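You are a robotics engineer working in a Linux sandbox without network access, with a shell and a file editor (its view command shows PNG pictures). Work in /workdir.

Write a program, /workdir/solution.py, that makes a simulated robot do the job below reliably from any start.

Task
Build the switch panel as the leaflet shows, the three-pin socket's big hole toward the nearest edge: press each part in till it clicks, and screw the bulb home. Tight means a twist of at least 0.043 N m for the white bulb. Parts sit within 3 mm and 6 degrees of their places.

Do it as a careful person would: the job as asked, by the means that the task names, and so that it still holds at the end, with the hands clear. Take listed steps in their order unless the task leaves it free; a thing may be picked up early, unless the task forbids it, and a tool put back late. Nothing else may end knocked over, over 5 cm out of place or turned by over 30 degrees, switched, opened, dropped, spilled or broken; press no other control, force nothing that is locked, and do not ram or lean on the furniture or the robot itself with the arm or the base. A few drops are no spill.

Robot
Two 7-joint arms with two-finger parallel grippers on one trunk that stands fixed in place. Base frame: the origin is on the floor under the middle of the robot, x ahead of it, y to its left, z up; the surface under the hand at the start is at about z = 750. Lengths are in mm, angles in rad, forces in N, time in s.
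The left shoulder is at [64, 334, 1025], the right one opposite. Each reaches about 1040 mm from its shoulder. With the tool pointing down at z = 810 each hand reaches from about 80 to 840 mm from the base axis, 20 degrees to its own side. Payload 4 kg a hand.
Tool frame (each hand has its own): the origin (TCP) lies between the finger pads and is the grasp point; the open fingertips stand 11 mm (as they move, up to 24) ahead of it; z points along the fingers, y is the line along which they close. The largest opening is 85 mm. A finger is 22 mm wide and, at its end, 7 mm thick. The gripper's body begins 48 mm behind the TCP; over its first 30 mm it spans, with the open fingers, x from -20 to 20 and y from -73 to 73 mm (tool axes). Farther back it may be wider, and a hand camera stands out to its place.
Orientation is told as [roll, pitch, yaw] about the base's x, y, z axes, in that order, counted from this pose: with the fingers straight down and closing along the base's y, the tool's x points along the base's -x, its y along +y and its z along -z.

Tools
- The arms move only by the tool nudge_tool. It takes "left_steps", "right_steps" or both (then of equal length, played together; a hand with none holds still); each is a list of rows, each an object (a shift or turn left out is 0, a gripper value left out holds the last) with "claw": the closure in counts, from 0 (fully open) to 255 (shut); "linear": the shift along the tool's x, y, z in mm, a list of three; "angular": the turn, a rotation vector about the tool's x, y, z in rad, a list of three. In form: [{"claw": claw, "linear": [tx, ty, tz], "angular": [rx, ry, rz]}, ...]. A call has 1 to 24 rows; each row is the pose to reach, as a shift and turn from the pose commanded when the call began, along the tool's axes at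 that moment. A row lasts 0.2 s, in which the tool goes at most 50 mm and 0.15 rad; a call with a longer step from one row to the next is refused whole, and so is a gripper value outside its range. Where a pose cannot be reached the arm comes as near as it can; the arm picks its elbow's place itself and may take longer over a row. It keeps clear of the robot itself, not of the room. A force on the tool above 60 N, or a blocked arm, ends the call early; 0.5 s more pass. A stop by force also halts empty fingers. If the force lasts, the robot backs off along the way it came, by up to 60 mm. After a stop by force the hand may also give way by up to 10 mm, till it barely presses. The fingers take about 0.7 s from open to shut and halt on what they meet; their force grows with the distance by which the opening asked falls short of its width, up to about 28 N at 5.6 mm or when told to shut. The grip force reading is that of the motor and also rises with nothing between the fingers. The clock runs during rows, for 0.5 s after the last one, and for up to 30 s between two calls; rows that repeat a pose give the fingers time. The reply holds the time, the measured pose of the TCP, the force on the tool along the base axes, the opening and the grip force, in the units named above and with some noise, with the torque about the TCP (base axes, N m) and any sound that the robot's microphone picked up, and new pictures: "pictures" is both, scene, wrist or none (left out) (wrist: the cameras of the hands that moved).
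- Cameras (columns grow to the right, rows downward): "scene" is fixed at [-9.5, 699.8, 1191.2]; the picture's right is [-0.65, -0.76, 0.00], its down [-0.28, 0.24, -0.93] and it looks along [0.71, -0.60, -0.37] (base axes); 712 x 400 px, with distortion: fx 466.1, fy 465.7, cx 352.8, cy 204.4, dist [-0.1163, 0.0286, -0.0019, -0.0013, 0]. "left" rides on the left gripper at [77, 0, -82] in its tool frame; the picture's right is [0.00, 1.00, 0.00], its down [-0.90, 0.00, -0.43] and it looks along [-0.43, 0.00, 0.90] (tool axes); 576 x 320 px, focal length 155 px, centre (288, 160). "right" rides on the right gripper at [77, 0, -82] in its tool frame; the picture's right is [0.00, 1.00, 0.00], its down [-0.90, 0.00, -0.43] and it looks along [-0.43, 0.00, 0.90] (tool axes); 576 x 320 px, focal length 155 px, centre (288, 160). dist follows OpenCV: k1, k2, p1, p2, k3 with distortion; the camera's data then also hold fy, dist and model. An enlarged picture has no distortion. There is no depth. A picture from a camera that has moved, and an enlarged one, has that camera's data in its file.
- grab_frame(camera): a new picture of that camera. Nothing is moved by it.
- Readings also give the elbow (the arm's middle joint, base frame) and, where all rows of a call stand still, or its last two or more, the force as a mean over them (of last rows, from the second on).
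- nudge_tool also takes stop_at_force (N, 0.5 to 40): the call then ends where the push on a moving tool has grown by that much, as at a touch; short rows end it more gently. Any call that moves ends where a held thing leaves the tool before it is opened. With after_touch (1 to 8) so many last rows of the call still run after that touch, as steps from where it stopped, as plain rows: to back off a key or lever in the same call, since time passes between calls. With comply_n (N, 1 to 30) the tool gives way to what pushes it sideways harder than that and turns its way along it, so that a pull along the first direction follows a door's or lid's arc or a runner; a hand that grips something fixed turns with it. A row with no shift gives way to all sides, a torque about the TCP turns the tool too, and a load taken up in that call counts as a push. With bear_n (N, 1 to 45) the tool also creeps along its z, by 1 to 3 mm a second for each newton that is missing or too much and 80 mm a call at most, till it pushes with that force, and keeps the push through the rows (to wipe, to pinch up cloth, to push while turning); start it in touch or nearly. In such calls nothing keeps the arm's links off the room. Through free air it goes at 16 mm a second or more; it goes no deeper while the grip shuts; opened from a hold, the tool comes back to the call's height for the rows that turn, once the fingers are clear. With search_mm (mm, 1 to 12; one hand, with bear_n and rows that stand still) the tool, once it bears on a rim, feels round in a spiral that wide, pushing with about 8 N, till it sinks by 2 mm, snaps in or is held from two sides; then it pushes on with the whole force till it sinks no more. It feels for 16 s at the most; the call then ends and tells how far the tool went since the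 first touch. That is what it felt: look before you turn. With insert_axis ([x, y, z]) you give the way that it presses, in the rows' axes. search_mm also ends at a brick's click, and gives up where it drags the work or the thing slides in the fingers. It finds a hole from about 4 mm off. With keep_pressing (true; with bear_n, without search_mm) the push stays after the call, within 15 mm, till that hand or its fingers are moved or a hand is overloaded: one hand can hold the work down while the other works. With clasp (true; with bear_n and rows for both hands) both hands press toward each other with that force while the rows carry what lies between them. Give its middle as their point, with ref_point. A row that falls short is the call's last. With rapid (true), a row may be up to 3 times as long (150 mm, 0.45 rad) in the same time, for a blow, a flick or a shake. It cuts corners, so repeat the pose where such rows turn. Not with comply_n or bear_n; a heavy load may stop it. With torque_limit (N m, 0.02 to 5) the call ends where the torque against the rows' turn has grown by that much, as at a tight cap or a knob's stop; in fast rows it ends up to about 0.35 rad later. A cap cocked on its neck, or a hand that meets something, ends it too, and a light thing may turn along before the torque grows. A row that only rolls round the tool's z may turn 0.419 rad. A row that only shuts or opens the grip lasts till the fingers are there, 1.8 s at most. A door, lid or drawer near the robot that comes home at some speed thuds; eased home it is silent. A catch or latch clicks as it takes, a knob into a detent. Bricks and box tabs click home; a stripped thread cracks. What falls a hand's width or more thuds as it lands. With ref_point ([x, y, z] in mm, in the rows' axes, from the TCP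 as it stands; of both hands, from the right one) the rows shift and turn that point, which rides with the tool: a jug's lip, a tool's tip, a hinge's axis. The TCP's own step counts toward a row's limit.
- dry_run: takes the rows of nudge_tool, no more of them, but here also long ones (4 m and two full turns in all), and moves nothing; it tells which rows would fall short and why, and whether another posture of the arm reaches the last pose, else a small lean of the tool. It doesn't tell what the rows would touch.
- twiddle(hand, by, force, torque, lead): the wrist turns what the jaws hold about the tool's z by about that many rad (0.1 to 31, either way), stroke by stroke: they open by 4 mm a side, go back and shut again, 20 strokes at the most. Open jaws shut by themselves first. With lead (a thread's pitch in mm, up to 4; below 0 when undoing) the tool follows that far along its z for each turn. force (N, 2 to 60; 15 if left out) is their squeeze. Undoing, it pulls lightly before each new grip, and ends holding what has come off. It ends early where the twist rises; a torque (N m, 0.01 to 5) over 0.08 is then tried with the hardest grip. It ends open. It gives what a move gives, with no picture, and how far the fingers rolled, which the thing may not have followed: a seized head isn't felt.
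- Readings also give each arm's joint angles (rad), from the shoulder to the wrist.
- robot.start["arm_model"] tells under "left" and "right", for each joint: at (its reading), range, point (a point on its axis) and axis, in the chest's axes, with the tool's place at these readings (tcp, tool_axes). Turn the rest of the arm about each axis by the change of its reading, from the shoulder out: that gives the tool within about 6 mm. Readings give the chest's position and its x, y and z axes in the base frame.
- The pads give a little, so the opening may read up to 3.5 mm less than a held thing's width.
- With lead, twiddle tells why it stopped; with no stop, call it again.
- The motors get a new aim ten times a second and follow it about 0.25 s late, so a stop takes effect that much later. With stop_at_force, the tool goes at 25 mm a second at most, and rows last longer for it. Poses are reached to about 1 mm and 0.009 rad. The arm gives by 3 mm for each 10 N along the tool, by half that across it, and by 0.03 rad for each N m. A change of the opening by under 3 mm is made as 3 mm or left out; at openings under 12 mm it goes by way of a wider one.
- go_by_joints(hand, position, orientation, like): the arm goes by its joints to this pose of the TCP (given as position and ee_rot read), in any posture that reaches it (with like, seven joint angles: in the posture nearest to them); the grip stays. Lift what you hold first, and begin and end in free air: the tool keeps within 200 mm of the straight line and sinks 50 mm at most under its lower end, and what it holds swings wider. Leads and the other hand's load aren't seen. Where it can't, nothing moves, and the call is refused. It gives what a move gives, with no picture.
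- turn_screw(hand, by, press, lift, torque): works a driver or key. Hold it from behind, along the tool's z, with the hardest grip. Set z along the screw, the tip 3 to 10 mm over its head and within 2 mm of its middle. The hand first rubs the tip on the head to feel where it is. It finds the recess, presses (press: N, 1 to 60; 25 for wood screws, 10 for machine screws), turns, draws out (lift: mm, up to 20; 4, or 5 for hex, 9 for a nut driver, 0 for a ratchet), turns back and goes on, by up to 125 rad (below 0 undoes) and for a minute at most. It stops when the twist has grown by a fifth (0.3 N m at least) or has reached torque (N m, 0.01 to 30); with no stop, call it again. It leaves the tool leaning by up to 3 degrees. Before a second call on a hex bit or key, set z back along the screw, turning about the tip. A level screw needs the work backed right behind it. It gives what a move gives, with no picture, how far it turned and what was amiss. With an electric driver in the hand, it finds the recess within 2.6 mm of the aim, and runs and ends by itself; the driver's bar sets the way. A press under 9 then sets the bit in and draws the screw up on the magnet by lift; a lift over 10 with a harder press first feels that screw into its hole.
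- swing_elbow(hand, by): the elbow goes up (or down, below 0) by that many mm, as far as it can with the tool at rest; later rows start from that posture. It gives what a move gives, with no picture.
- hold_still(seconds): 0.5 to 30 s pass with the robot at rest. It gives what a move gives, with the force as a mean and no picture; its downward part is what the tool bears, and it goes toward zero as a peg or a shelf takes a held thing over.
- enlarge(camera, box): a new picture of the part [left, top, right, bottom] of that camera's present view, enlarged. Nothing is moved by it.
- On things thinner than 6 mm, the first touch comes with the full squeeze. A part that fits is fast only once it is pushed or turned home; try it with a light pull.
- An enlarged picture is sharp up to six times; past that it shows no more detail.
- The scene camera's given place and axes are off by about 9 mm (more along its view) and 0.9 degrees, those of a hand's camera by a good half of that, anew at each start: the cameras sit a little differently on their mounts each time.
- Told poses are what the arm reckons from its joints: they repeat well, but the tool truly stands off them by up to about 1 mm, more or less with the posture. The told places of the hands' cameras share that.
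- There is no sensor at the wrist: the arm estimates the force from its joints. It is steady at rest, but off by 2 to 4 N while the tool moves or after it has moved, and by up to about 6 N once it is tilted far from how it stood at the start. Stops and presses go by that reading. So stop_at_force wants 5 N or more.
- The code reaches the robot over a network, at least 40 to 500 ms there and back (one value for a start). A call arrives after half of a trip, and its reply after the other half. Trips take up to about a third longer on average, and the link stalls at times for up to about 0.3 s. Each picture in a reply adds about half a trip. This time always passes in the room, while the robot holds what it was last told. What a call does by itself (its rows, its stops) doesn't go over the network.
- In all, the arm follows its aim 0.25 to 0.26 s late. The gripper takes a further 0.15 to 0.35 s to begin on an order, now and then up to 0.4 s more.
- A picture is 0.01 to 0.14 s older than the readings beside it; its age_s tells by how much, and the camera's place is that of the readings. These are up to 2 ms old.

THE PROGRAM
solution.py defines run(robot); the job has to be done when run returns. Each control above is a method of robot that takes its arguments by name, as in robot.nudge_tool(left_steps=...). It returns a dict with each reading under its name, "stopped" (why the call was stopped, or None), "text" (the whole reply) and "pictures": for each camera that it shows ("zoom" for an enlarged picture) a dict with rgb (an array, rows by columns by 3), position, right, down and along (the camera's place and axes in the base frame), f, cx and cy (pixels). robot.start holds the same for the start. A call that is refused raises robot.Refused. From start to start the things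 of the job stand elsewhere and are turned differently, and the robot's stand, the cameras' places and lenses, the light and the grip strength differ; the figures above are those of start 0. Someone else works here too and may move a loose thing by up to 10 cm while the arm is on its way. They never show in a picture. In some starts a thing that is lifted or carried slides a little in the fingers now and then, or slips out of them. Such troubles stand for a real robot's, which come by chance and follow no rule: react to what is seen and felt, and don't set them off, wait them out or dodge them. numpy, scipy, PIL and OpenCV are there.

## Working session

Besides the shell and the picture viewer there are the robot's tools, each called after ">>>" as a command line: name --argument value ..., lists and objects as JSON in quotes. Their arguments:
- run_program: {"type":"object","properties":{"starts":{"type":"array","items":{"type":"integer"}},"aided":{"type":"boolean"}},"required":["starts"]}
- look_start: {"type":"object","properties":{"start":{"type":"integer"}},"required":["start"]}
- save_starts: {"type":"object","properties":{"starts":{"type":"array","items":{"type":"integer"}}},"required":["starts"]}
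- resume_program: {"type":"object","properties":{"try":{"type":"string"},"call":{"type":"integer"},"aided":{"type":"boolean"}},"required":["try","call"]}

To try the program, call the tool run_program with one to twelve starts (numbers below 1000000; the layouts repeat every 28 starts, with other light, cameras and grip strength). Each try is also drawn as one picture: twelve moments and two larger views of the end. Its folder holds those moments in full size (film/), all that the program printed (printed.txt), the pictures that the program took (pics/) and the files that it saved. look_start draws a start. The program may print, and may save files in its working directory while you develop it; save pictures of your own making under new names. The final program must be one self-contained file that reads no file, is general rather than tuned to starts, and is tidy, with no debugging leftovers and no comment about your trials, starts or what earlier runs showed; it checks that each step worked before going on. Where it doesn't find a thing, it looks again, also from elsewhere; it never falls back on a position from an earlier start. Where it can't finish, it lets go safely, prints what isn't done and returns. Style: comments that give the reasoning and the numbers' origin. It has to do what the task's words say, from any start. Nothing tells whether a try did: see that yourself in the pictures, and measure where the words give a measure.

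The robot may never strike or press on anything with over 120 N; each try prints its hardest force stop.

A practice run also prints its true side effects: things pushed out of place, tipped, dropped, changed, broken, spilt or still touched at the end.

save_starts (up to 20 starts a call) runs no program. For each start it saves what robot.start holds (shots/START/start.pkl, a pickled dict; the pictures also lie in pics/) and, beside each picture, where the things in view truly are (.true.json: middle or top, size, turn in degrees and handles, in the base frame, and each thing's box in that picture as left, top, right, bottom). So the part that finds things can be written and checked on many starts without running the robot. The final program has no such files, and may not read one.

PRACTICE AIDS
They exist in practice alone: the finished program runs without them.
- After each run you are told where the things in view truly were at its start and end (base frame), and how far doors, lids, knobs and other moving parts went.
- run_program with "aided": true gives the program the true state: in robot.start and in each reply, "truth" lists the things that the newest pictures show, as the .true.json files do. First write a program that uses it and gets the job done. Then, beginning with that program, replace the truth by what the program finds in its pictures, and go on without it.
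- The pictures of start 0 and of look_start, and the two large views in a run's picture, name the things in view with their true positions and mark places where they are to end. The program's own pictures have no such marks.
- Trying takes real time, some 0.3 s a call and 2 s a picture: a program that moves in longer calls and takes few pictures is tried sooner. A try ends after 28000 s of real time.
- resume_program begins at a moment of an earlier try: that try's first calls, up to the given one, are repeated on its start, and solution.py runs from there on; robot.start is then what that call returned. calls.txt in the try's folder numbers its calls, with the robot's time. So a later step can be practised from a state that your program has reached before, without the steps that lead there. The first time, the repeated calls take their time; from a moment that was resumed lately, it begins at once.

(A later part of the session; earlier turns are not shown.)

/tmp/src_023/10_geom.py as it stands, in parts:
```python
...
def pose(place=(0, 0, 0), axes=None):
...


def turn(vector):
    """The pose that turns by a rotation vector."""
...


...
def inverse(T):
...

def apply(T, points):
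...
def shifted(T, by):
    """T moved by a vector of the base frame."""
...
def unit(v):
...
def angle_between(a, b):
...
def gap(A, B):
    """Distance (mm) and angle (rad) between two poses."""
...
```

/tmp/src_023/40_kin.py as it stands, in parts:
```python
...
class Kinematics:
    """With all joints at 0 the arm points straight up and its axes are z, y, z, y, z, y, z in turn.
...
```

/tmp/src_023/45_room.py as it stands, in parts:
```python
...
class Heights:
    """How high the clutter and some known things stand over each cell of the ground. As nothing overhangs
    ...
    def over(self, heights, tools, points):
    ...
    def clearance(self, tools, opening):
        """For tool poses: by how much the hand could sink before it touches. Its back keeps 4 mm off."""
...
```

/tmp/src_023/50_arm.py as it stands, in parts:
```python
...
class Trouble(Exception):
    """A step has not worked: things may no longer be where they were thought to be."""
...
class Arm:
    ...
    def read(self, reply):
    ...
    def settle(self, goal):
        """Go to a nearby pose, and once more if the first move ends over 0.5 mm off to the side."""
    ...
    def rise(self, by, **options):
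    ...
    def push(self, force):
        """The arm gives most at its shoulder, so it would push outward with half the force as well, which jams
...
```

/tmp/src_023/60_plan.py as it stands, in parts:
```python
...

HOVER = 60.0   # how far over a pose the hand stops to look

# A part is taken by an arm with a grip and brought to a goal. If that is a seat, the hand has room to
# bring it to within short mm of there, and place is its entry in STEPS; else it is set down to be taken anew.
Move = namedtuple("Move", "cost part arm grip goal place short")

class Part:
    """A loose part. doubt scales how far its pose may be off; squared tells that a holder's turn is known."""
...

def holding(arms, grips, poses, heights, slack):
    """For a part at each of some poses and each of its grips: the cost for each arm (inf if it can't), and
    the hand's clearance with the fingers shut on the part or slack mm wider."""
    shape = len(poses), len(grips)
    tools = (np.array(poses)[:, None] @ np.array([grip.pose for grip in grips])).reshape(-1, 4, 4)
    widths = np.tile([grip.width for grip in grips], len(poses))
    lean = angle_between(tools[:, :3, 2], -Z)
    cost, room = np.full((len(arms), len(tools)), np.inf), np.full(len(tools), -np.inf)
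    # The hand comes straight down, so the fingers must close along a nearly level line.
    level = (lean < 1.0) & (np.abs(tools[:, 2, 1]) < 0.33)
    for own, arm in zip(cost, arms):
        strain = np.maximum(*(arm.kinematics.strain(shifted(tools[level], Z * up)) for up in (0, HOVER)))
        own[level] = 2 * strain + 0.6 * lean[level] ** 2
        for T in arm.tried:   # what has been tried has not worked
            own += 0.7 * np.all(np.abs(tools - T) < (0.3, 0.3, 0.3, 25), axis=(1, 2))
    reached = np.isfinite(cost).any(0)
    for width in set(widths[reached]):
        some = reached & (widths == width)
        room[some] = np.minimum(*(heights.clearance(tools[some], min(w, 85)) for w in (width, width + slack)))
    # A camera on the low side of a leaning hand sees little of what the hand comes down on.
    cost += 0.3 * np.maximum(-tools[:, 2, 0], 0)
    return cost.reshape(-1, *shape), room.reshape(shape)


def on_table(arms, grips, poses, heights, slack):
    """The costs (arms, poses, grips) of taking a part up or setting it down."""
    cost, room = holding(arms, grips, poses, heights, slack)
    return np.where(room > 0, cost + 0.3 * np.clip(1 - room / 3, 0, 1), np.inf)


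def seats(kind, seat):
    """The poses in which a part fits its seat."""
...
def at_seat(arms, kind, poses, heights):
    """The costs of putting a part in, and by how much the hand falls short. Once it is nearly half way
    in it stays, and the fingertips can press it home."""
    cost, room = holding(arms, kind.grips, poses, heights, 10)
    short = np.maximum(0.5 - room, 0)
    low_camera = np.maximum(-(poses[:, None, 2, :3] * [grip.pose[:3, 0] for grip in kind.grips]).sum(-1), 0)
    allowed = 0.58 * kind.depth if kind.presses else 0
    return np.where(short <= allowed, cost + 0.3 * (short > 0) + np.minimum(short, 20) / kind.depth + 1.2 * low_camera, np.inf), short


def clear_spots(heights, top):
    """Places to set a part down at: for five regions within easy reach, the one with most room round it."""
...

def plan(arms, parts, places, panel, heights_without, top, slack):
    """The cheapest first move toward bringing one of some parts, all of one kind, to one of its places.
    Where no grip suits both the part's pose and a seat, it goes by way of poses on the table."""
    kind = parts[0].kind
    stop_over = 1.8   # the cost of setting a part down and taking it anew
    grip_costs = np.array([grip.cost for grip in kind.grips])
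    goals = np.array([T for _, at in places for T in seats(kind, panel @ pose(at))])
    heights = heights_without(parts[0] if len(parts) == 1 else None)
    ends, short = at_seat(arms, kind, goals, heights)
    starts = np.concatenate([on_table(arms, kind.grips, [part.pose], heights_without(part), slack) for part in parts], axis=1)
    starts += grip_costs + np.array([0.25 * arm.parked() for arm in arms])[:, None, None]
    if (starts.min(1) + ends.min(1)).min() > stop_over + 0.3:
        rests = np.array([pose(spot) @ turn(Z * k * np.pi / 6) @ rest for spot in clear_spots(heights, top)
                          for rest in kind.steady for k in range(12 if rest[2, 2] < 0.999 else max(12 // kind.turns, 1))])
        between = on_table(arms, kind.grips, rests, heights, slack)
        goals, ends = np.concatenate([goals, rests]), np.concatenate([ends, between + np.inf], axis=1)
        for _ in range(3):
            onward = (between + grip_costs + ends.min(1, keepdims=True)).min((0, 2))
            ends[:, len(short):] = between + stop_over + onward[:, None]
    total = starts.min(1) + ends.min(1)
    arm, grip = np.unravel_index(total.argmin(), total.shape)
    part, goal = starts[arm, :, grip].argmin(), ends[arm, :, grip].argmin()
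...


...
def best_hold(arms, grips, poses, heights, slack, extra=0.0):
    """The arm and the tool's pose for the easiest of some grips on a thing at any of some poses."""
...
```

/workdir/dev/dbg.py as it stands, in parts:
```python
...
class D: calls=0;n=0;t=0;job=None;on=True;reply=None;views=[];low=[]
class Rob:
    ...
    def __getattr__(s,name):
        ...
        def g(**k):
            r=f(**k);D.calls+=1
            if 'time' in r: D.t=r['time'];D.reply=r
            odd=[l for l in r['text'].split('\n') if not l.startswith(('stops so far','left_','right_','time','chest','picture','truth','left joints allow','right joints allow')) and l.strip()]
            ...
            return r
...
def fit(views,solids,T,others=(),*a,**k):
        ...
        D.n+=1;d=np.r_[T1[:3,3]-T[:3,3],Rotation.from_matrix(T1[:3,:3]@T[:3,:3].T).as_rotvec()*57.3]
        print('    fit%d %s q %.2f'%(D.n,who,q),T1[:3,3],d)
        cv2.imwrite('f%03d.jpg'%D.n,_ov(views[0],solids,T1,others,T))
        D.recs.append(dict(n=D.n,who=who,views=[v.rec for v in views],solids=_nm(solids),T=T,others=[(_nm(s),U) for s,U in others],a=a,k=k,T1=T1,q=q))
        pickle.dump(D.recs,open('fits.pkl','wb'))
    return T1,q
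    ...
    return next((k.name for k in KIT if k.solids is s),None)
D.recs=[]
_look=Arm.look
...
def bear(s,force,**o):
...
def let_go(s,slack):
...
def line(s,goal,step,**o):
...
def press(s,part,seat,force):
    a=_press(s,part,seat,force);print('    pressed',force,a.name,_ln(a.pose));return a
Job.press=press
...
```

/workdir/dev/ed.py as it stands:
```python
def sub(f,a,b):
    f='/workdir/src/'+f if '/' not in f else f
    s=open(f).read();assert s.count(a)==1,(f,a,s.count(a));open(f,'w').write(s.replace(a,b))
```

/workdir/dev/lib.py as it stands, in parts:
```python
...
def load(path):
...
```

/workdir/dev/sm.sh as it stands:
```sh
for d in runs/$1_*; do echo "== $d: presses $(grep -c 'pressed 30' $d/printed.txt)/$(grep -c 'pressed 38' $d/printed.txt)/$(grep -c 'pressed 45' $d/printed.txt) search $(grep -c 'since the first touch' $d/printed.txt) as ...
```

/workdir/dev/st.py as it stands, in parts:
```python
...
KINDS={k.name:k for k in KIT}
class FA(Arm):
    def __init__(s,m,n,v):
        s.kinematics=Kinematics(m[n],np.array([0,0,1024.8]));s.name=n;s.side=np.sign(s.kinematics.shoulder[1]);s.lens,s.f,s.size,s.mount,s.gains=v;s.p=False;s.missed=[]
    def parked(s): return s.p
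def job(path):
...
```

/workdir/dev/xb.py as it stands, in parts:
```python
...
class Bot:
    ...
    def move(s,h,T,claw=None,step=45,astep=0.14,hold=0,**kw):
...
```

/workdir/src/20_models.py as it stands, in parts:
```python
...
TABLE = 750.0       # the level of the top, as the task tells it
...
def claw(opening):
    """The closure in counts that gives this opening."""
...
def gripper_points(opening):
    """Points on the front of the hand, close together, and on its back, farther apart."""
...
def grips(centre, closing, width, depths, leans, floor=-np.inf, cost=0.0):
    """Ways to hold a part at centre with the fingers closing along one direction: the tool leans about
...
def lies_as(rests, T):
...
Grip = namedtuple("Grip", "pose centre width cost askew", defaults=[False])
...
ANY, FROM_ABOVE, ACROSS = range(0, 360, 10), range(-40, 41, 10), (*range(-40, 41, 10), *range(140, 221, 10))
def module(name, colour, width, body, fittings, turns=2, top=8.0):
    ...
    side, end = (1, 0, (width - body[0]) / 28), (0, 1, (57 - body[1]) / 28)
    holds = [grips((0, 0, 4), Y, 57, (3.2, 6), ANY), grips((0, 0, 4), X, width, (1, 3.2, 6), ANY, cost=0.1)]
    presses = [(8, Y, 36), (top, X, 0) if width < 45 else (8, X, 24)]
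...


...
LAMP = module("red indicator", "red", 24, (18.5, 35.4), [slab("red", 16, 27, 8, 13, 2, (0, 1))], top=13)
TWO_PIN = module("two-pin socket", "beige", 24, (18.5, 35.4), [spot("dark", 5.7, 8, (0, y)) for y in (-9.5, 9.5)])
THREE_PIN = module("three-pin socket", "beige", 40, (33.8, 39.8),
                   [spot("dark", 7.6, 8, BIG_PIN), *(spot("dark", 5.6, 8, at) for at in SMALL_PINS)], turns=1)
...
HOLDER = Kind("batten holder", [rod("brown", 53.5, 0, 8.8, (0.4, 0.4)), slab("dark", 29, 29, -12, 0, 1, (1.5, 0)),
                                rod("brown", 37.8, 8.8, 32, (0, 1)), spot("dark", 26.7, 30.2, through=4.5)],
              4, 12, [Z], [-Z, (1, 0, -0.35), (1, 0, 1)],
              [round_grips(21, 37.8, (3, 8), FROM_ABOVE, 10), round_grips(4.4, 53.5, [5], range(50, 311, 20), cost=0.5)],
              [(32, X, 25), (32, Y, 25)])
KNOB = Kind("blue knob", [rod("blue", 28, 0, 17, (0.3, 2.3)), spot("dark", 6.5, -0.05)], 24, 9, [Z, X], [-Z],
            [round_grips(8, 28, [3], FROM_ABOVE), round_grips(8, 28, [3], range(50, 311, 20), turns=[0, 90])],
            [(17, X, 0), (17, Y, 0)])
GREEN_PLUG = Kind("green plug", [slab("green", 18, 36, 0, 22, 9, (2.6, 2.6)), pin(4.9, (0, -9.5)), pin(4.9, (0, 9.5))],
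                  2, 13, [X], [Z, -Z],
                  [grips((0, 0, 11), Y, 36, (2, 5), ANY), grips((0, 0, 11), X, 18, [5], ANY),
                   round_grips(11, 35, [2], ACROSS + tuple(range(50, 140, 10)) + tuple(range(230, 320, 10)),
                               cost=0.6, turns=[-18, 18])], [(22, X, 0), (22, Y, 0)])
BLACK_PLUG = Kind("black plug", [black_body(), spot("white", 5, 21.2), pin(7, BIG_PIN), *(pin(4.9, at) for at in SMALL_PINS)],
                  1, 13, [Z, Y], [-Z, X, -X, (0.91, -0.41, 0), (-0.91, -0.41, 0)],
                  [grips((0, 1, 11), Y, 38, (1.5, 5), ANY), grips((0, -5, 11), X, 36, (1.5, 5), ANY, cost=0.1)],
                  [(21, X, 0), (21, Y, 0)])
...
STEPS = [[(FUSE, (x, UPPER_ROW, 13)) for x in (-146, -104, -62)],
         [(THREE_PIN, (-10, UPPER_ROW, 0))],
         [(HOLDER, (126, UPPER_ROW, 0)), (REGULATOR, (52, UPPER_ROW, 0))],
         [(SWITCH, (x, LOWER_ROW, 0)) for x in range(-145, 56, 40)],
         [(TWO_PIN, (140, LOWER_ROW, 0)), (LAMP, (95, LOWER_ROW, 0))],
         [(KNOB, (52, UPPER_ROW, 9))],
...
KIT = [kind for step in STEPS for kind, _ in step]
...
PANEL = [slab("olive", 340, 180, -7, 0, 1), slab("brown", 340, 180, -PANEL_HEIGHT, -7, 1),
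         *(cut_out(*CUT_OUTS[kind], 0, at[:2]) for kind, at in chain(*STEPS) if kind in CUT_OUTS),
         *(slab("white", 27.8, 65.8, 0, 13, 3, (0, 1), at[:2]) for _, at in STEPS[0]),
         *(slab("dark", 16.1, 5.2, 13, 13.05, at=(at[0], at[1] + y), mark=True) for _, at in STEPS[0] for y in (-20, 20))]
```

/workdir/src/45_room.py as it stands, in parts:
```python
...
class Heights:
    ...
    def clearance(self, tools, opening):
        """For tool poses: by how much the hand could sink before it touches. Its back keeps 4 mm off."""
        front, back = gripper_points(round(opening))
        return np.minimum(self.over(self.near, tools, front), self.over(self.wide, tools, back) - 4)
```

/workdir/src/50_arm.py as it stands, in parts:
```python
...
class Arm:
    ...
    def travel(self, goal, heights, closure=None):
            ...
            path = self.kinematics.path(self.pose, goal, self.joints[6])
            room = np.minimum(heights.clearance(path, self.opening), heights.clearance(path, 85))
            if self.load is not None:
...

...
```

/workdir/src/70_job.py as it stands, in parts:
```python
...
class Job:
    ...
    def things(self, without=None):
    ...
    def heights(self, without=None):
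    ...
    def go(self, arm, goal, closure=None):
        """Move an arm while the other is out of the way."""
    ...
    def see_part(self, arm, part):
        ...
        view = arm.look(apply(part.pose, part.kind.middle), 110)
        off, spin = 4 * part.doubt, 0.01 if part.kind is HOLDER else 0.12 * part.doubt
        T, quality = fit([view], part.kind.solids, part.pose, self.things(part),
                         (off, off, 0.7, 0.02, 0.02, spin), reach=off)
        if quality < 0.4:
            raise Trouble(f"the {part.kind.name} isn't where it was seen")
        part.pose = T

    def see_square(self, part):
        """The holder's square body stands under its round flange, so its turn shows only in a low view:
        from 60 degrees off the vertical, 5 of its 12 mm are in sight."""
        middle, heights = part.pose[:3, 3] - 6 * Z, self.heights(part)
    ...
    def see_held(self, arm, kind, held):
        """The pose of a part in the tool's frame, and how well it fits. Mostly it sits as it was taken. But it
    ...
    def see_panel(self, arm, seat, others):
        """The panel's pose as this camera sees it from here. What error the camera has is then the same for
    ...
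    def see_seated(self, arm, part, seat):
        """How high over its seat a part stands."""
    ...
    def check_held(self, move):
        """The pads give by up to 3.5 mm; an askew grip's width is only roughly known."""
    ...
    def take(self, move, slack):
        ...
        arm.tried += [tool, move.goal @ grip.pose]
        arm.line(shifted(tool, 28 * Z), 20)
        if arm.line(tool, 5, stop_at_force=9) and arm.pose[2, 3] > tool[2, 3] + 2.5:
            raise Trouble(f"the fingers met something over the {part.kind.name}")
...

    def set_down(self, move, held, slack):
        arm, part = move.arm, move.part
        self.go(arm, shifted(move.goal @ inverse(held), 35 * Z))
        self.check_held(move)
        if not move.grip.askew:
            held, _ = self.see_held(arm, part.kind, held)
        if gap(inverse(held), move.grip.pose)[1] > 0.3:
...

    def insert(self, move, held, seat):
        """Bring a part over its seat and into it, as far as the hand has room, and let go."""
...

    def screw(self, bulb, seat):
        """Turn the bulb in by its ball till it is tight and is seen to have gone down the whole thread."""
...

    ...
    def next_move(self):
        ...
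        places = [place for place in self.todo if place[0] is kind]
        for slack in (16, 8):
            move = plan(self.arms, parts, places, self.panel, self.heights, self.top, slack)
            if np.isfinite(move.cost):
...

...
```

View /workdir/view/a.png

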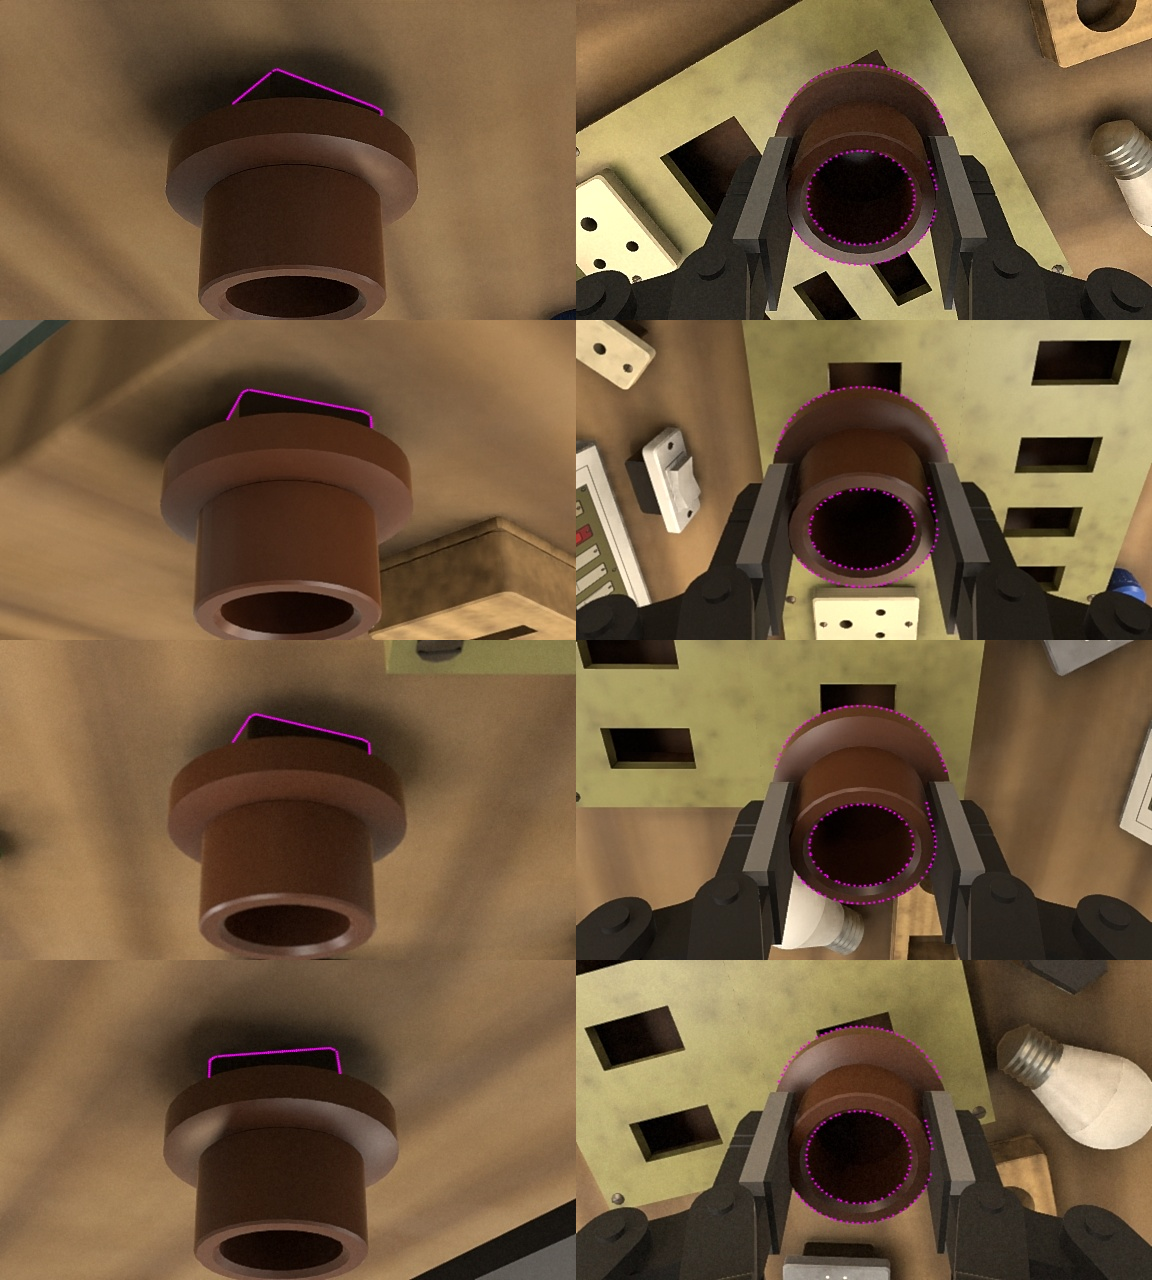

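```bash
cd /workdir && python3 - <<'E'
exec(open('dev/ed.py').read())
sub('20_models.py','grips((0, 0, 4), Y, 57, (3.2, 6), ANY), grips','grips((0, 0, 4), Y, 57, (1, 3.2, 6), ANY), grips')
sub('45_room.py','''        """For tool poses: by how much the hand could sink before it touches. Its back keeps 4 mm off."""
        front, back = gripper_points(round(opening))
        return np.minimum(self.over(self.near, tools, front), self.over(self.wide, tools, back) - 4)''','''        """For tool poses: by how much the hand could sink before its front touches, and before its back is
        within 4 mm of something."""
        front, back = gripper_points(round(opening))
        return self.over(self.near, tools, front), self.over(self.wide, tools, back) - 4''')
sub('50_arm.py','room = np.minimum(heights.clearance(path, self.opening), heights.clearance(path, 85))','room = np.min(heights.clearance(path, self.opening) + heights.clearance(path, 85), axis=0)')
sub('60_plan.py','''def holding(arms, grips, poses, heights, slack):
    """For a part at each of some poses and each of its grips: the cost for each arm (inf if it can't), and
    the hand's clearance with the fingers shut on the part or slack mm wider."""''','''def holding(arms, grips, poses, heights, slack, slope=LEVEL):
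    """For a part at each of some poses and each of its grips: the cost for each arm (inf if it can't), and
    the fingers' clearance when they are shut on the part or slack mm wider. The line along which they close
    may rise by slope."""''')
sub('60_plan.py','''    # The hand comes straight down, so the fingers must close along a nearly level line.
    level = (lean < 1.0) & (np.abs(tools[:, 2, 1]) < 0.33)
''','''    level = (lean < 1.0) & (np.abs(tools[:, 2, 1]) < slope)
''')
sub('60_plan.py','''        room[some] = np.minimum(*(heights.clearance(tools[some], min(w, 85)) for w in (width, width + slack)))
    # A camera on the low side of a leaning hand sees little of what the hand comes down on.
    cost += 0.3 * np.maximum(-tools[:, 2, 0], 0)
''','''        front, back = np.min([heights.clearance(tools[some], min(w, 85)) for w in (width, width + slack)], axis=0)
        room[some] = np.where(back > 0, front, -np.inf)
    # A camera on the low side of a leaning hand sees little of what the hand comes down on.
    cost += 0.3 * np.maximum(-tools[:, 2, 0], 0) + 6 * np.maximum(np.abs(tools[:, 2, 1]) - LEVEL, 0)
''')
sub('60_plan.py','''def on_table(arms, grips, poses, heights, slack):
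    """The costs (arms, poses, grips) of taking a part up or setting it down."""
    cost, room = holding(arms, grips, poses, heights, slack)''','''def on_table(arms, grips, poses, heights, slack, slope=LEVEL):
    """The costs (arms, poses, grips) of taking a part up or setting it down."""
    cost, room = holding(arms, grips, poses, heights, slack, slope)''')
sub('60_plan.py','''HOVER = 60.0   # how far over a pose the hand stops to look
''','''HOVER = 60.0   # how far over a pose the hand stops to look
# Fingers that let go and rise straight up must close along a nearly level line. To take a part that has fallen
# askew they may slant more: however it lies, one of its three axes has a slope under 0.58.
LEVEL, SLANTING = 0.33, 0.6
''')
sub('60_plan.py','''    starts = np.concatenate([on_table(arms, kind.grips, [part.pose], heights_without(part), slack) for part in parts], axis=1)''','''    starts = np.concatenate([on_table(arms, kind.grips, [part.pose], heights_without(part), slack, SLANTING)
                             for part in parts], axis=1)''')
sub('60_plan.py','''    allowed = 0.58 * kind.depth if kind.presses else 0
    return np.where(short <= allowed, cost + 0.3 * (short > 0) + np.minimum(short, 20) / kind.depth + 1.2 * low_camera, np.inf), short''','''    allowed = 0.58 * kind.depth if kind.presses else 0
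    # A plug that is let go half way in tends to jam on its pins.
    cost += (2.0 if kind in (GREEN_PLUG, BLACK_PLUG) else 0.3) * (short > 0) + np.minimum(short, 20) / kind.depth
    return np.where(short <= allowed, cost + 1.2 * low_camera, np.inf), short''')

sub('70_job.py','''        off, spin = 4 * part.doubt, 0.01 if part.kind is HOLDER else 0.12 * part.doubt
        T, quality = fit([view], part.kind.solids, part.pose, self.things(part),
                         (off, off, 0.7, 0.02, 0.02, spin), reach=off)
        if quality < 0.4:''','''        off, spin = 4 * part.doubt, 0.01 if part.kind is HOLDER else 0.12 * part.doubt
        flat = lies_as(part.kind.rests, part.pose) and apply(part.pose, part.kind.points)[:, 2].min() < TABLE + 3
        sigma = (off, off, 0.7, 0.02, 0.02, spin) if flat else (off, off, 3, 0.08, 0.08, spin)
        # An edge may be taken for the one beside it, so a poor fit is tried again from a little to each side.
        T, quality = part.pose, 0.0
        for shift in (0 * X, 3 * X, -3 * X, 3 * Y, -3 * Y):
            if quality < 0.8:
                T, quality = max((T, quality), fit([view], part.kind.solids, shifted(part.pose, shift), self.things(part),
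                                                   sigma, reach=off), key=lambda f: f[1])
        if quality < 0.4:''')
sub('70_job.py','''        arm.line(shifted(tool, 28 * Z), 20)
''','''        arm.line(shifted(tool, 28 * unit(Z - tool[2, 1] * tool[:3, 1])), 20)   # the last of the way is along the pads
''')
sub('70_job.py','''        self.go(arm, shifted(move.goal @ inverse(held), 35 * Z))
        self.check_held(move)
''','''        self.go(arm, shifted(move.goal @ inverse(held), 35 * Z))
        arm.source = move.goal @ inverse(held)
        self.check_held(move)
''')
s=open('src/70_job.py').read()
i=s.index('    def insert(');j=s.index('    def screw(')
s=s[:i]+'''    def sink(self, move, tool):
        """Lower a held part into its seat, toward the tool's pose there, as far as the hand has room.
        Tells whether it went in."""
        arm, kind, clicks = move.arm, move.part.kind, self.clicks()

        def height():
            return (arm.pose - tool)[2, 3]

        if arm.line(shifted(tool, (kind.depth + 5) * Z), 12, stop_at_force=12):
            return False
        arm.settle(shifted(tool, (kind.depth + 3) * Z))
        # A part that stands on the rim is pushed no harder than the arm's give makes of these 8 mm.
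        aim = max(kind.depth - 8, move.short - 1)
        arm.line(shifted(tool, aim * Z), 3, stop_at_force=14)
        if height() > aim + 1.5:
            arm.bear(10, search_mm=5)
        self.check_held(move)
        if height() > kind.depth - 2.5:
            return False
        if move.short or not kind.presses:
            arm.line(shifted(arm.pose, min(move.short - 2 - height(), 0) * Z), 3, stop_at_force=7)
            return True
        arm.push(20)   # with more, the part slides in the fingers
        return self.clicks() > clicks or height() < 0.4 * kind.depth

    def insert(self, move, held, seat):
        """Bring a part over its seat and into it, and let go."""
        arm, kind = move.arm, move.part.kind
        self.go(arm, shifted(move.goal @ inverse(held), (kind.depth + 35) * Z))
        # The holder's turn can't be seen in the hand, so it is tried a little to either side as well.
        for spin in (0, 0.12, -0.12) if kind is HOLDER else (0, 0, 0):
            self.check_held(move)
            held, quality = self.see_held(arm, kind, held)
            if not quality or gap(inverse(held), move.grip.pose)[1] > 0.3:
                raise Trouble(f"the {kind.name} doesn't sit in the fingers as it should")
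            if kind is THREE_PIN and self.see_held(arm, kind, held @ turn(Z * np.pi))[1] > quality + 0.05:
                raise Trouble("the three-pin socket's big hole would be on the wrong side")
            goal = self.see_panel(arm, seat, [(kind.solids, arm.pose @ held)]) @ seat
            tool = goal @ turn(Z * spin) @ inverse(held)
            if self.sink(move, tool):
                break
            arm.rise(kind.depth + 35 - (arm.pose - tool)[2, 3])
        else:
            raise Trouble(f"the {kind.name} doesn't go into its place")
        # It counts as loose, and as high as it may stand, till it is known to be fast.
        move.part.pose = shifted(move.goal, max((arm.pose - tool)[2, 3], 0) * Z)
        self.loose.append(move.part)
        arm.let_go(10)

    def press(self, part, seat, clicks):
        """Push a part home with the fingertips, harder and harder till it clicks. Gives the arm that did it."""
        kind = part.kind
        arm, tool, grip = best_hold(self.arms, kind.presses, seats(kind, self.panel @ seat), self.heights(part), 0)
        self.go(arm, shifted(tool, 45 * Z), claw(grip.width))
        tool = self.see_panel(arm, seat, [(kind.solids, part.pose)]) @ inverse(self.panel) @ tool
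        if not arm.line(shifted(tool, (kind.depth + 2) * Z), 15, stop_at_force=12):
            arm.line(tool, 4, stop_at_force=6)
        for force in (20, 30, 40):
            if self.clicks() == clicks:
                arm.push(force)
        arm.rise(50)
        return arm

    def fasten(self, part, seat, clicks):
        """Press a part till there has been a click. With none, it must be seen home after two presses."""
        for _ in range(2):
            if self.clicks() == clicks:
                arm = self.press(part, seat, clicks)
        if self.clicks() == clicks and self.see_seated(arm, part, seat) > 1.0:
            raise Trouble(f"the {part.kind.name} doesn't click home")

'''+s[j:]
open('src/70_job.py','w').write(s)
sub('/workdir/dev/dbg.py',"print('    pressed',force,a.name","print('    pressed',a.name")
sub('/workdir/dev/dbg.py',"            if 'time' in r:","            if name=='enlarge': D.truth=r.get('truth')\n            if 'time' in r:")
sub('/workdir/dev/dbg.py',"        print('    fit%d %s q %.2f'%(D.n,who,q),T1[:3,3],d)","        print('    fit%d %s q %.2f'%(D.n,who,q),T1[:3,3],d,_err(solids,T1))")
sub('/workdir/dev/dbg.py',"T1=T1,q=q))","T1=T1,q=q,truth=D.truth))")
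sub('/workdir/dev/dbg.py',"D.recs=[]","""D.recs=[];D.truth=None
def _err(solids,T):
    if not D.truth: return ''
    L=D.truth['things'] if isinstance(D.truth,dict) else D.truth
    P=np.concatenate([s.points for s in solids]);m=apply(T,(P.min(0)+P.max(0))/2)
    if solids is PANEL: L=[t for t in L if 'box' in t['name']]
    L=[t for t in L if 'centre' in t]
    if not L: return ''
    t=min(L,key=lambda t:np.linalg.norm(m-t['centre']))
    if np.linalg.norm(m-t['centre'])>25: return ''
    return 'E %s %.0f'%(m-t['centre'],(np.degrees(np.arctan2(T[1,0],T[0,0]))-t.get('turn',0)+45)%90-45)""")
E
sed -i "s/grep -c 'pressed 30' \$d\/printed.txt)\/\$(grep -c 'pressed 38' \$d\/printed.txt)\/\$(grep -c 'pressed 45'/grep -c 'pressed' \$d\/printed.txt)\/\$(grep -cE 'bear #[0-9]* 30' \$d\/printed.txt)\/\$(grep -cE 'bear #[0-9]* 40'/" dev/sm.sh; python3 -c "
import json;d=json.load(open('shots/0/pics/000_right.true.json'));print(d.keys());print(d['things'][:2])"; sed -i 's/s.p=False;s.missed=\[\]/s.p=False;s.tried=[]/' dev/st.py; cat dev/p1.py | head -50
```

```text
dict_keys(['time_s', 'things'])
[{'name': 'switch panel box', 'centre': [698.0, 60.0, 777.0], 'size': [340.0, 180.0, 55.0], 'yaw': -90.0, 'tilt': 0, 'foot_top_z': [750.0, 805.0], 'box': [303, 177, 429, 231]}, {'name': 'white switch', 'centre': [458.0, 104.0, 762.0], 'size': [24.0, 57.0, 30.0], 'yaw': -46.0, 'tilt': 80, 'foot_top_z': [747.0, 776.0], 'box': [382, 116, 403, 137]}]
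exec(open('/workdir/dev/lib.py').read())
K={k.name:k for k in KIT}
class A:
    def __init__(s,m,n): s.kinematics=Kinematics(m[n],np.array([0,0,1024.8]));s.name=n
    def parked(s): return last is not s
for n in [int(a) for a in sys.argv[1:] if a[0]!='-']:
    P,M,F=pickle.load(open(f'dev/found{n}.pkl','rb'));clutter,top,allowed,model=pickle.load(open(f'dev/room{n}.pkl','rb'))
    arms=[A(model,'left'),A(model,'right')];last=None;loose=[Part(K[a],T) for a,T,s in F];seated=[];out=[];t=time.time()
    def hw(p): return Heights([(PANEL,P)]+seated+[(q.kind.solids,q.pose) for q in loose if q is not p],clutter)
    def ln(T): return '%d%s'%(np.degrees(angle_between(T[:3,2],-Z)),'v' if T[2,0]<-.05 else '')
    for step in STEPS:
        todo=list(step);hops=0
        while todo:
            kind=todo[0][0];parts=[p for p in loose if p.kind is kind]
            if not parts: out.append('NONE '+kind.name);todo.pop(0);continue
            for slack in(16,8):
                m=plan(arms,parts,[p for p in todo if p[0] is kind],P,hw,top,slack)
                if np.isfinite(m.cost): break
            if not np.isfinite(m.cost):
                try: m=plan_rough(arms,parts[0],hw(parts[0]),top);out.append('*rough %s %.1f'%(kind.name,m.cost))
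                except Trouble: pass
            if not np.isfinite(m.cost) and '-v' in sys.argv:
                c,r=holding(arms,kind.grips,[parts[0].pose],hw(parts[0]),8);r=np.where(np.isfinite(c).any(0),r,-99)[0];g=r.argmax();T=parts[0].pose@kind.grips[g].pose
                c2,sh=at_seat(arms,kind,np.array([U for _,at in todo if _ is kind for U in seats(kind,P@pose(at))]),hw(None))
                print('   ',n,kind.name,'src reach',np.isfinite(c).sum(),'ok',(r>0).sum(),'best room',r.max(),ln(T),'seat ok',np.isfinite(c2).sum(),sh.min())
                H=hw(parts[0]);im=np.clip((H.top-TABLE)*3,0,255).astype('u1');im=cv2.cvtColor(cv2.resize(im,None,fx=4,fy=4,interpolation=0),8)
                for pts,hh in zip(gripper_points(round(kind.grips[g].width+8)),(H.near,H.wide+5)):
                    q=apply(T,pts)
                    for u,z in zip(cells(q),q[:,2]-at_pixels(hh,cells(q)+.5)):
                        if z<25: cv2.circle(im,tuple((u*4+2).astype(int).tolist()),2,(0,0,255) if z<0 else (0,200,0),-1)
                for u in cells(apply(parts[0].pose,kind.points)): cv2.circle(im,tuple((u*4+2).astype(int).tolist()),1,(255,100,0),-1)
                u=(cells(T[:3,3])*4).astype(int);cv2.imwrite('view/f_%d_%s.png'%(n,kind.name[:3]),im[u[1]-200:u[1]+200,u[0]-200:u[0]+200].transpose(1,0,2)[::-1,::-1])
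            if not np.isfinite(m.cost) or hops>4: out.append('**FAIL '+kind.name+str(parts[0].pose[:2,3].round()));todo.pop(0);loose.remove(parts[0]);hops=0;continue
            last=m.arm;s=kind.name.split()[-1 if kind in(SWITCH,KNOB) else 0][:3]+m.arm.name[0].upper()+('!' if slack==8 else '')+ln(m.part.pose@m.grip.pose)+'>'+ln(m.goal@m.grip.pose)
            if m.place:
                todo.remove(m.place);loose.remove(m.part);hops=0;s+='-%.0f'%m.short if m.short else ''
                if kind.presses:
                    try: a,T,g=best_hold(arms,kind.presses,seats(kind,m.goal),hw(None),0);s+='p'+ln(T)
                    except Trouble: s+='**NOPRESS'
                seated.append((kind.solids,m.goal))
            else: m.part.pose=m.goal;s+='@';hops+=1
            out.append(s+('(%.1f)'%m.cost if m.cost>3 else ''))
    print(n,'%.0fs'%(time.time()-t),' '.join(o for o in out if '-a' in sys.argv or '*' in o or 'NONE' in o),len(out),flush=True)
```

```bash
cd /workdir && sed -i "s/t.get('turn',0)/t.get('yaw',0)/" dev/dbg.py && sed -i 's/s.name=n$/s.name=n;s.tried=[]/' dev/p1.py && export OMP_NUM_THREADS=1 OPENBLAS_NUM_THREADS=1; (python3 dev/p1.py $(seq 0 13) > /tmp/p1a.txt 2>&1 &) ; python3 dev/p1.py $(seq 14 27) > /tmp/p1b.txt 2>&1; sleep 20; cat /tmp/p1a.txt /tmp/p1b.txt
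```

```text
0 9s  27
1 6s  24
2 6s  24
3 6s  23
4 5s *rough three-pin socket 1.7 24
5 6s  26
6 7s  25
7 7s  24
8 5s  24
9 6s  23
10 4s  22
11 8s  27
12 7s *rough red indicator 2.5 26
13 5s  21
14 7s  26
15 8s  26
16 10s  25
17 9s *rough fuse 1.3 28
18 8s NONE fuse *rough white switch 3.5 NONE white switch NONE white switch 27
19 5s  22
20 7s *rough three-pin socket 1.3 28
21 8s *rough green plug 2.0 26
22 5s  22
23 6s **FAIL green plug[ 848. -199.] 24
24 7s  26
25 9s *rough green plug 1.1 30
26 6s  24
27 6s  24
```

```bash
cd /workdir && cat > dev/p2.py <<'E'
exec(open('dev/st.py').read())
# every kind x rest: how many moves to the seat?
j=job(sorted(glob.glob('runs/023_start10/state*.pkl'))[0]);j.loose=[]
for kind in dict.fromkeys(KIT):
    j.seated=[]
    for k,a in chain(*STEPS):
        if k is kind: break
        j.seated.append((k,pose(a)))
    places=[p for p in chain(*STEPS) if p[0] is kind];out=[]
    spot=clear_spots(j.heights(),j.top)[0]
    for r in kind.rests:
        o=[]
        for a in(0,1.0,2.2):
            p=Part(kind,pose(spot)@turn(Z*a)@r);j.loose=[p];n=0
            while n<5:
                for slack in(16,8):
                    m=plan(j.arms,[p],places,j.panel,j.heights,j.top,slack)
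                    if np.isfinite(m.cost): break
                n+=1
                if not np.isfinite(m.cost): n=99
                elif m.place: break
                p.pose=m.goal
            o.append(n)
        out.append('%s %s'%(r[2,:3].round(1),o))
    j.loose=[];print(kind.name,'; '.join(out),flush=True)
E
export OMP_NUM_THREADS=1 OPENBLAS_NUM_THREADS=1; time python3 dev/p2.py
```

```text
fuse [0. 0. 1.] [1, 1, 1]; [1. 0. 0.] [2, 2, 1]; [-0.  0. -1.] [99, 99, 2]; [ 1.   0.  -0.3] [2, 2, 2]
three-pin socket [0. 0. 1.] [1, 1, 1]; [1.  0.  0.2] [2, 1, 1]; [-0.  0. -1.] [99, 99, 99]; [0.  0.9 0.5] [2, 2, 2]; [ 0.  -0.9  0.5] [2, 2, 2]; [-1.   0.   0.2] [2, 1, 2]
batten holder [0. 0. 1.] [1, 1, 1]; [-0.  0. -1.] [99, 99, 99]; [ 0.9  0.  -0.3] [99, 99, 99]; [0.7 0.  0.7] [1, 1, 1]
fan regulator [0. 0. 1.] [1, 1, 1]; [1.  0.  0.3] [2, 1, 1]; [-0.  0. -1.] [99, 99, 2]; [0.  0.9 0.5] [1, 1, 1]
white switch [0. 0. 1.] [1, 1, 1]; [1.  0.  0.2] [2, 1, 1]; [-0.  0. -1.] [99, 99, 2]; [0.  0.8 0.6] [1, 1, 1]
two-pin socket [0. 0. 1.] [1, 1, 1]; [1.  0.  0.2] [2, 1, 1]; [-0.  0. -1.] [99, 99, 99]; [0.  0.8 0.6] [1, 1, 1]
red indicator [0. 0. 1.] [1, 1, 1]; [1.  0.  0.2] [2, 1, 1]; [-0.  0. -1.] [99, 99, 99]; [0.  0.8 0.6] [1, 1, 1]
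blue knob [0. 0. 1.] [1, 1, 1]; [1. 0. 0.] [2, 2, 1]; [-0.  0. -1.] [99, 99, 99]
green plug [1. 0. 0.] [2, 2, 1]; [0. 0. 1.] [1, 1, 1]; [-0.  0. -1.] [99, 99, 2]
black plug [0. 0. 1.] [1, 1, 1]; [0. 1. 0.] [2, 2, 2]; [-0.  0. -1.] [3, 3, 99]; [1. 0. 0.] [99, 99, 1]; [-1.  0.  0.] [2, 1, 2]; [ 0.9 -0.4  0. ] [99, 99, 99]; [-0.9 -0.4  0. ] [99, 99, 99]
bulb [1.  0.  0.2] [1, 1, 1]
real	1m3.022s
user	0m56.880s
sys	0m5.914s
```

```bash
cd /workdir && python3 - <<'E'
exec(open('dev/ed.py').read())
sub('60_plan.py','def plan(arms, parts, places, panel, heights_without, top, slack):','def plan(arms, parts, places, panel, heights_without, top, ways, slack):')
sub('60_plan.py','''it goes by way of poses on the table."""''','''it is set down on the way, lying in one of some ways."""''')
sub('60_plan.py','for rest in kind.steady for k in range(12 if','for rest in ways for k in range(12 if')
sub('70_job.py','''        for slack in (16, 8):
            move = plan(self.arms, parts, places, self.panel, self.heights, self.top, slack)''','''        for ways, slack in product((kind.steady, kind.rests), (16, 8)):
            move = plan(self.arms, parts, places, self.panel, self.heights, self.top, ways, slack)''')
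sub('/workdir/dev/p2.py','''for slack in(16,8):
                    m=plan(j.arms,[p],places,j.panel,j.heights,j.top,slack)''','''for ways,slack in product((kind.steady,kind.rests),(16,8)):
                    m=plan(j.arms,[p],places,j.panel,j.heights,j.top,ways,slack)''')
sub('/workdir/dev/p1.py','''for slack in(16,8):
                m=plan(arms,parts,[p for p in todo if p[0] is kind],P,hw,top,slack)''','''for ways,slack in product((kind.steady,kind.rests),(16,8)):
                m=plan(arms,parts,[p for p in todo if p[0] is kind],P,hw,top,ways,slack)''')
E
export OMP_NUM_THREADS=1 OPENBLAS_NUM_THREADS=1; (python3 dev/p1.py 23 -v > /tmp/p1a.txt 2>&1 &) ; time python3 dev/p2.py; cat /tmp/p1a.txt; ls view/f_23*
```

```text
fuse [0. 0. 1.] [1, 1, 1]; [1. 0. 0.] [2, 2, 1]; [-0.  0. -1.] [3, 3, 2]; [ 1.   0.  -0.3] [2, 2, 2]
three-pin socket [0. 0. 1.] [1, 1, 1]; [1.  0.  0.2] [2, 1, 1]; [-0.  0. -1.] [99, 99, 99]; [0.  0.9 0.5] [2, 2, 2]; [ 0.  -0.9  0.5] [2, 2, 2]; [-1.   0.   0.2] [2, 1, 2]
batten holder [0. 0. 1.] [1, 1, 1]; [-0.  0. -1.] [4, 3, 3]; [ 0.9  0.  -0.3] [2, 2, 2]; [0.7 0.  0.7] [1, 1, 1]
fan regulator [0. 0. 1.] [1, 1, 1]; [1.  0.  0.3] [2, 1, 1]; [-0.  0. -1.] [3, 3, 2]; [0.  0.9 0.5] [1, 1, 1]
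white switch [0. 0. 1.] [1, 1, 1]; [1.  0.  0.2] [2, 1, 1]; [-0.  0. -1.] [3, 3, 2]; [0.  0.8 0.6] [1, 1, 1]
two-pin socket [0. 0. 1.] [1, 1, 1]; [1.  0.  0.2] [2, 1, 1]; [-0.  0. -1.] [99, 99, 99]; [0.  0.8 0.6] [1, 1, 1]
red indicator [0. 0. 1.] [1, 1, 1]; [1.  0.  0.2] [2, 1, 1]; [-0.  0. -1.] [99, 99, 99]; [0.  0.8 0.6] [1, 1, 1]
blue knob [0. 0. 1.] [1, 1, 1]; [1. 0. 0.] [2, 2, 1]; [-0.  0. -1.] [99, 99, 99]
green plug [1. 0. 0.] [2, 2, 1]; [0. 0. 1.] [1, 1, 1]; [-0.  0. -1.] [3, 3, 2]
black plug [0. 0. 1.] [1, 1, 1]; [0. 1. 0.] [2, 2, 2]; [-0.  0. -1.] [3, 3, 2]; [1. 0. 0.] [2, 2, 1]; [-1.  0.  0.] [2, 1, 2]; [ 0.9 -0.4  0. ] [2, 2, 99]; [-0.9 -0.4  0. ] [2, 2, 2]
bulb [1.  0.  0.2] [1, 1, 1]
    23 green plug src reach 20 ok 0 best room -51.70941162109375 18 seat ok 328 0.0
23 8s **FAIL green plug[ 848. -199.] 24
view/f_23_gre.png
real	2m6.611s
user	1m48.340s
sys	0m16.522s
```

>>> look_start --start 23

```text
time: 0.0
left_position: [512.0, 182.7, 1011.1]
left_ee_rot: [0.0, 0.0, 0.002]
left_force: [0.0, 0.0, 0.0]
left_moment: [0.0, 0.0, 0.0]
left_grip_width: 85.3
left_grip_force: 0.2
left_joint angles: [-0.29, 0.654, -1.096, 1.405, 0.579, 1.428, 2.34]
left_elbow: [299.0, 409.9, 1362.0]
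right_position: [496.6, -299.2, 1063.4]
right_ee_rot: [0.0, -0.002, 0.002]
right_force: [0.0, 0.0, 0.0]
right_moment: [0.0, 0.0, 0.0]
right_grip_width: 85.3
right_grip_force: 0.1
right_joint angles: [-0.616, 0.536, -1.157, 1.407, 0.489, 1.508, 2.628]
right_elbow: [226.0, -459.1, 1390.0]
chest position: [-0.1, 0.1, 1024.9]
chest axes: [[1.0, 0.0, 0.0], [0.0, 1.0, 0.0], [0.0, 0.0, 1.0]]
pictures: runs/024_start23/pics/000_scene.png, runs/024_start23/pics/000_right.png, runs/024_start23/pics/000_left.png
```

```bash
cd /workdir && python3 dev/mont.py view/a.png 2 1 runs/024_start23/pics/000_scene.png runs/024_start23/pics/000_right.png view/f_23_gre.png; ls runs | tr '\n' ' ' | cut -c1-1500
```

```text
003_start0 004_start0 005_start0 006_start19 007_start19 008_start19 010_start19 011_start0 011_start19 011_start27 011_start7 012_start1 012_start10 012_start11 012_start12 012_start13 012_start2 012_start3 012_start4 012_start5 012_start6 012_start8 012_start9 013_start14 013_start15 013_start16 013_start17 013_start18 013_start20 013_start21 013_start22 013_start23 013_start24 013_start25 013_start26 014_start13 015_start13 015_start4 015_start5 015_start6 016_start13 017_start0 017_start13 018_start0 019_start0 020_start0 020_start1 020_start2 020_start3 021_start1 022_start1 023_start0 023_start10 023_start11 023_start12 023_start14 023_start15 023_start4 023_start5 023_start6 023_start7 023_start8 023_start9 024_start23 
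```

View /workdir/view/a.png

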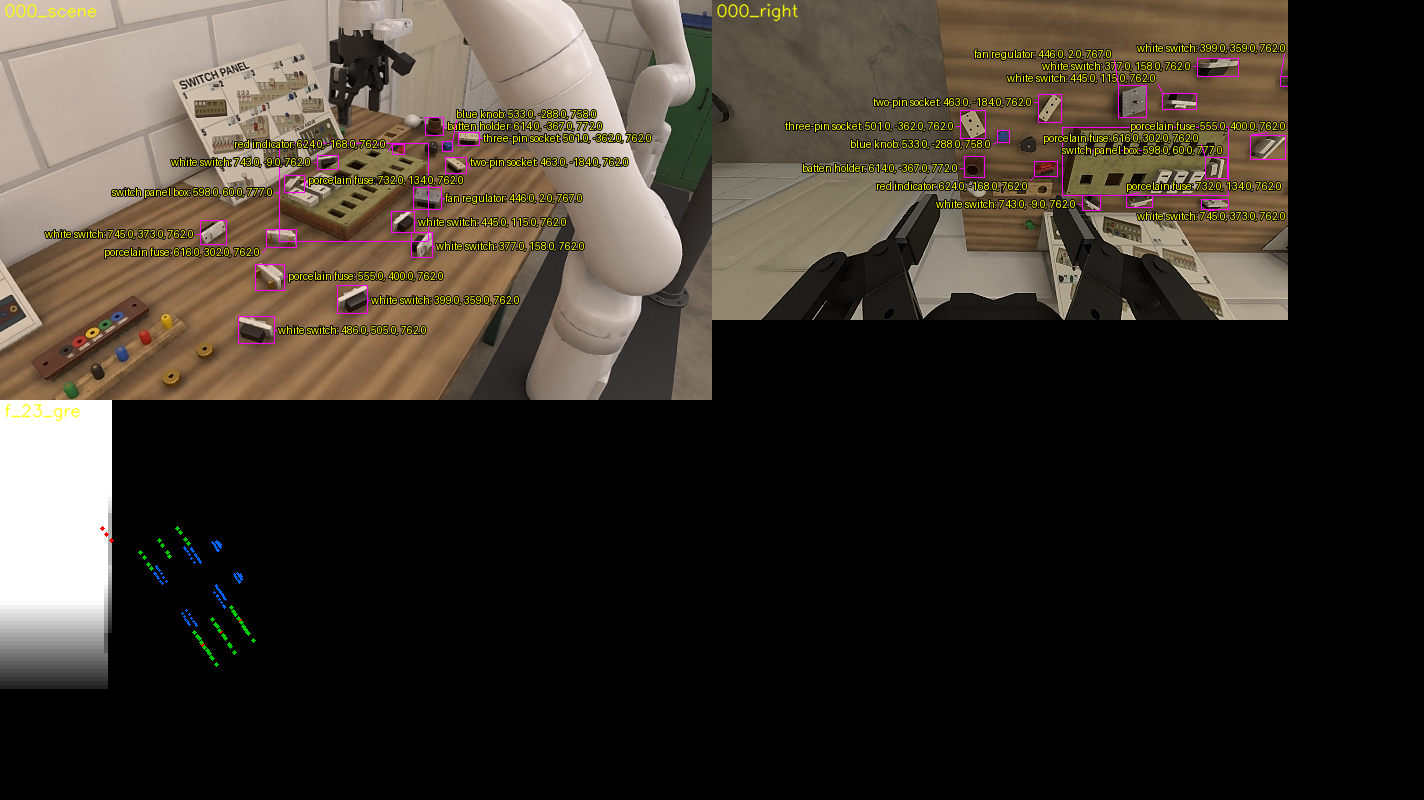

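```bash
cd /workdir && cat > /tmp/a.py <<'E'
exec(open('dev/st.py').read())
K=KINDS
class A:
    def __init__(s,m,n): s.kinematics=Kinematics(m[n],np.array([0,0,1024.8]));s.name=n;s.tried=[]
    def parked(s): return False
n=23
P,M,F=pickle.load(open(f'dev/found{n}.pkl','rb'));clutter,top,allowed,model=pickle.load(open(f'dev/room{n}.pkl','rb'))
arms=[A(model,'left'),A(model,'right')];part=[Part(K[a],T) for a,T,s in F if a=='green plug'][0];H=Heights([(PANEL,P)],clutter)
print(part.pose, arms[0].kinematics.upper,arms[0].kinematics.fore,arms[0].kinematics.hand)
up=part.pose[2,:3]
for a in(-.75,-.6,-.45,-.3,-.15,0,.15,.3,.45,.6,.75):
    G=[Grip(pose(g.centre)@turn(up*a)@pose(-g.centre)@g.pose,g.centre,round(g.width+22*abs(a)),0) for g in part.kind.grips]
    tools=part.pose@np.array([g.pose for g in G]);c,r=holding(arms,G,[part.pose],H,10);ok=np.flatnonzero(np.isfinite(c).any(0)[0]);o=[]
    for i in ok:
        f,b=H.clearance(tools[i:i+1],G[i].width+10);o.append((min(f[0],b[0]),f[0],b[0],G[i].width,np.degrees(angle_between(tools[i,:3,2],-Z)),np.degrees(np.arctan2(tools[i,1,1],tools[i,0,1]))))
    print(a,len(ok),np.array(sorted(o)[-1:]))
j=job(sorted(glob.glob('runs/023_start10/state*.pkl'))[0]);j.loose=[];H=j.heights();spot=clear_spots(H,j.top)[0]
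for kind in(TWO_PIN,KNOB,LAMP):
    r=kind.rests[2];T=pose(spot)@r;a=on_table(j.arms,kind.grips,[T],H,16).min(0)[0];print(kind.name,'takes',np.isfinite(a).sum())
    rests=np.array([pose(spot)@turn(Z*k*np.pi/6)@q for q in kind.rests for k in range(12)]);b=on_table(j.arms,kind.grips,rests,H,16).min(0).reshape(len(kind.rests),12,-1).min(1)
    print(np.isfinite(b).astype(int)@np.isfinite(b).T)
E
export OMP_NUM_THREADS=1 OPENBLAS_NUM_THREADS=1; python3 /tmp/a.py
```

```text
[[  -0.      0.83   -0.56  848.35]
 [   0.      0.56    0.83 -199.33]
 [   1.      0.     -0.    758.91]
 [   0.      0.      0.      1.  ]] 420.78914712797496 314.32330930732724 309.50003946710854
-0.75 12 [[ -0.48  -0.48  -0.11  52.    18.01 171.01]]
-0.6 12 [[ -0.75  -0.75  10.28  48.    18.01 179.6 ]]
-0.45 12 [[-0.9  -0.9  20.68 45.   18.01  8.19]]
-0.3 14 [[-0.99 -0.99 31.07 42.   18.01 16.79]]
-0.15 14 [[-1.05 -1.05 38.   38.   18.01 25.38]]
0 16 [[-51.71 -51.71  48.39  35.    18.01  33.98]]
0.15 26 [[-50.39 -50.39  88.75  38.    18.01  42.57]]
0.3 24 [[ -56.73  -56.73   65.19   42.     26.67 -128.83]]
0.45 30 [[ -53.01  -53.01   85.43   45.     20.53 -120.24]]
0.6 30 [[ -58.19  -58.19   88.34   48.     20.53 -111.64]]
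0.75 25 [[ -63.63  -63.63   88.34   52.     20.53 -103.05]]
two-pin socket takes 11
[[132  18   0  36]
 [ 18  75   0   0]
 [  0   0  16   0]
 [ 36   0   0  66]]
blue knob takes 10
[[120   0   0]
 [  0  12   0]
 [  0   0  16]]
red indicator takes 49
[[132  18   0  36]
 [ 18  75   0   0]
 [  0   0  76   0]
 [ 36   0   0  66]]
```

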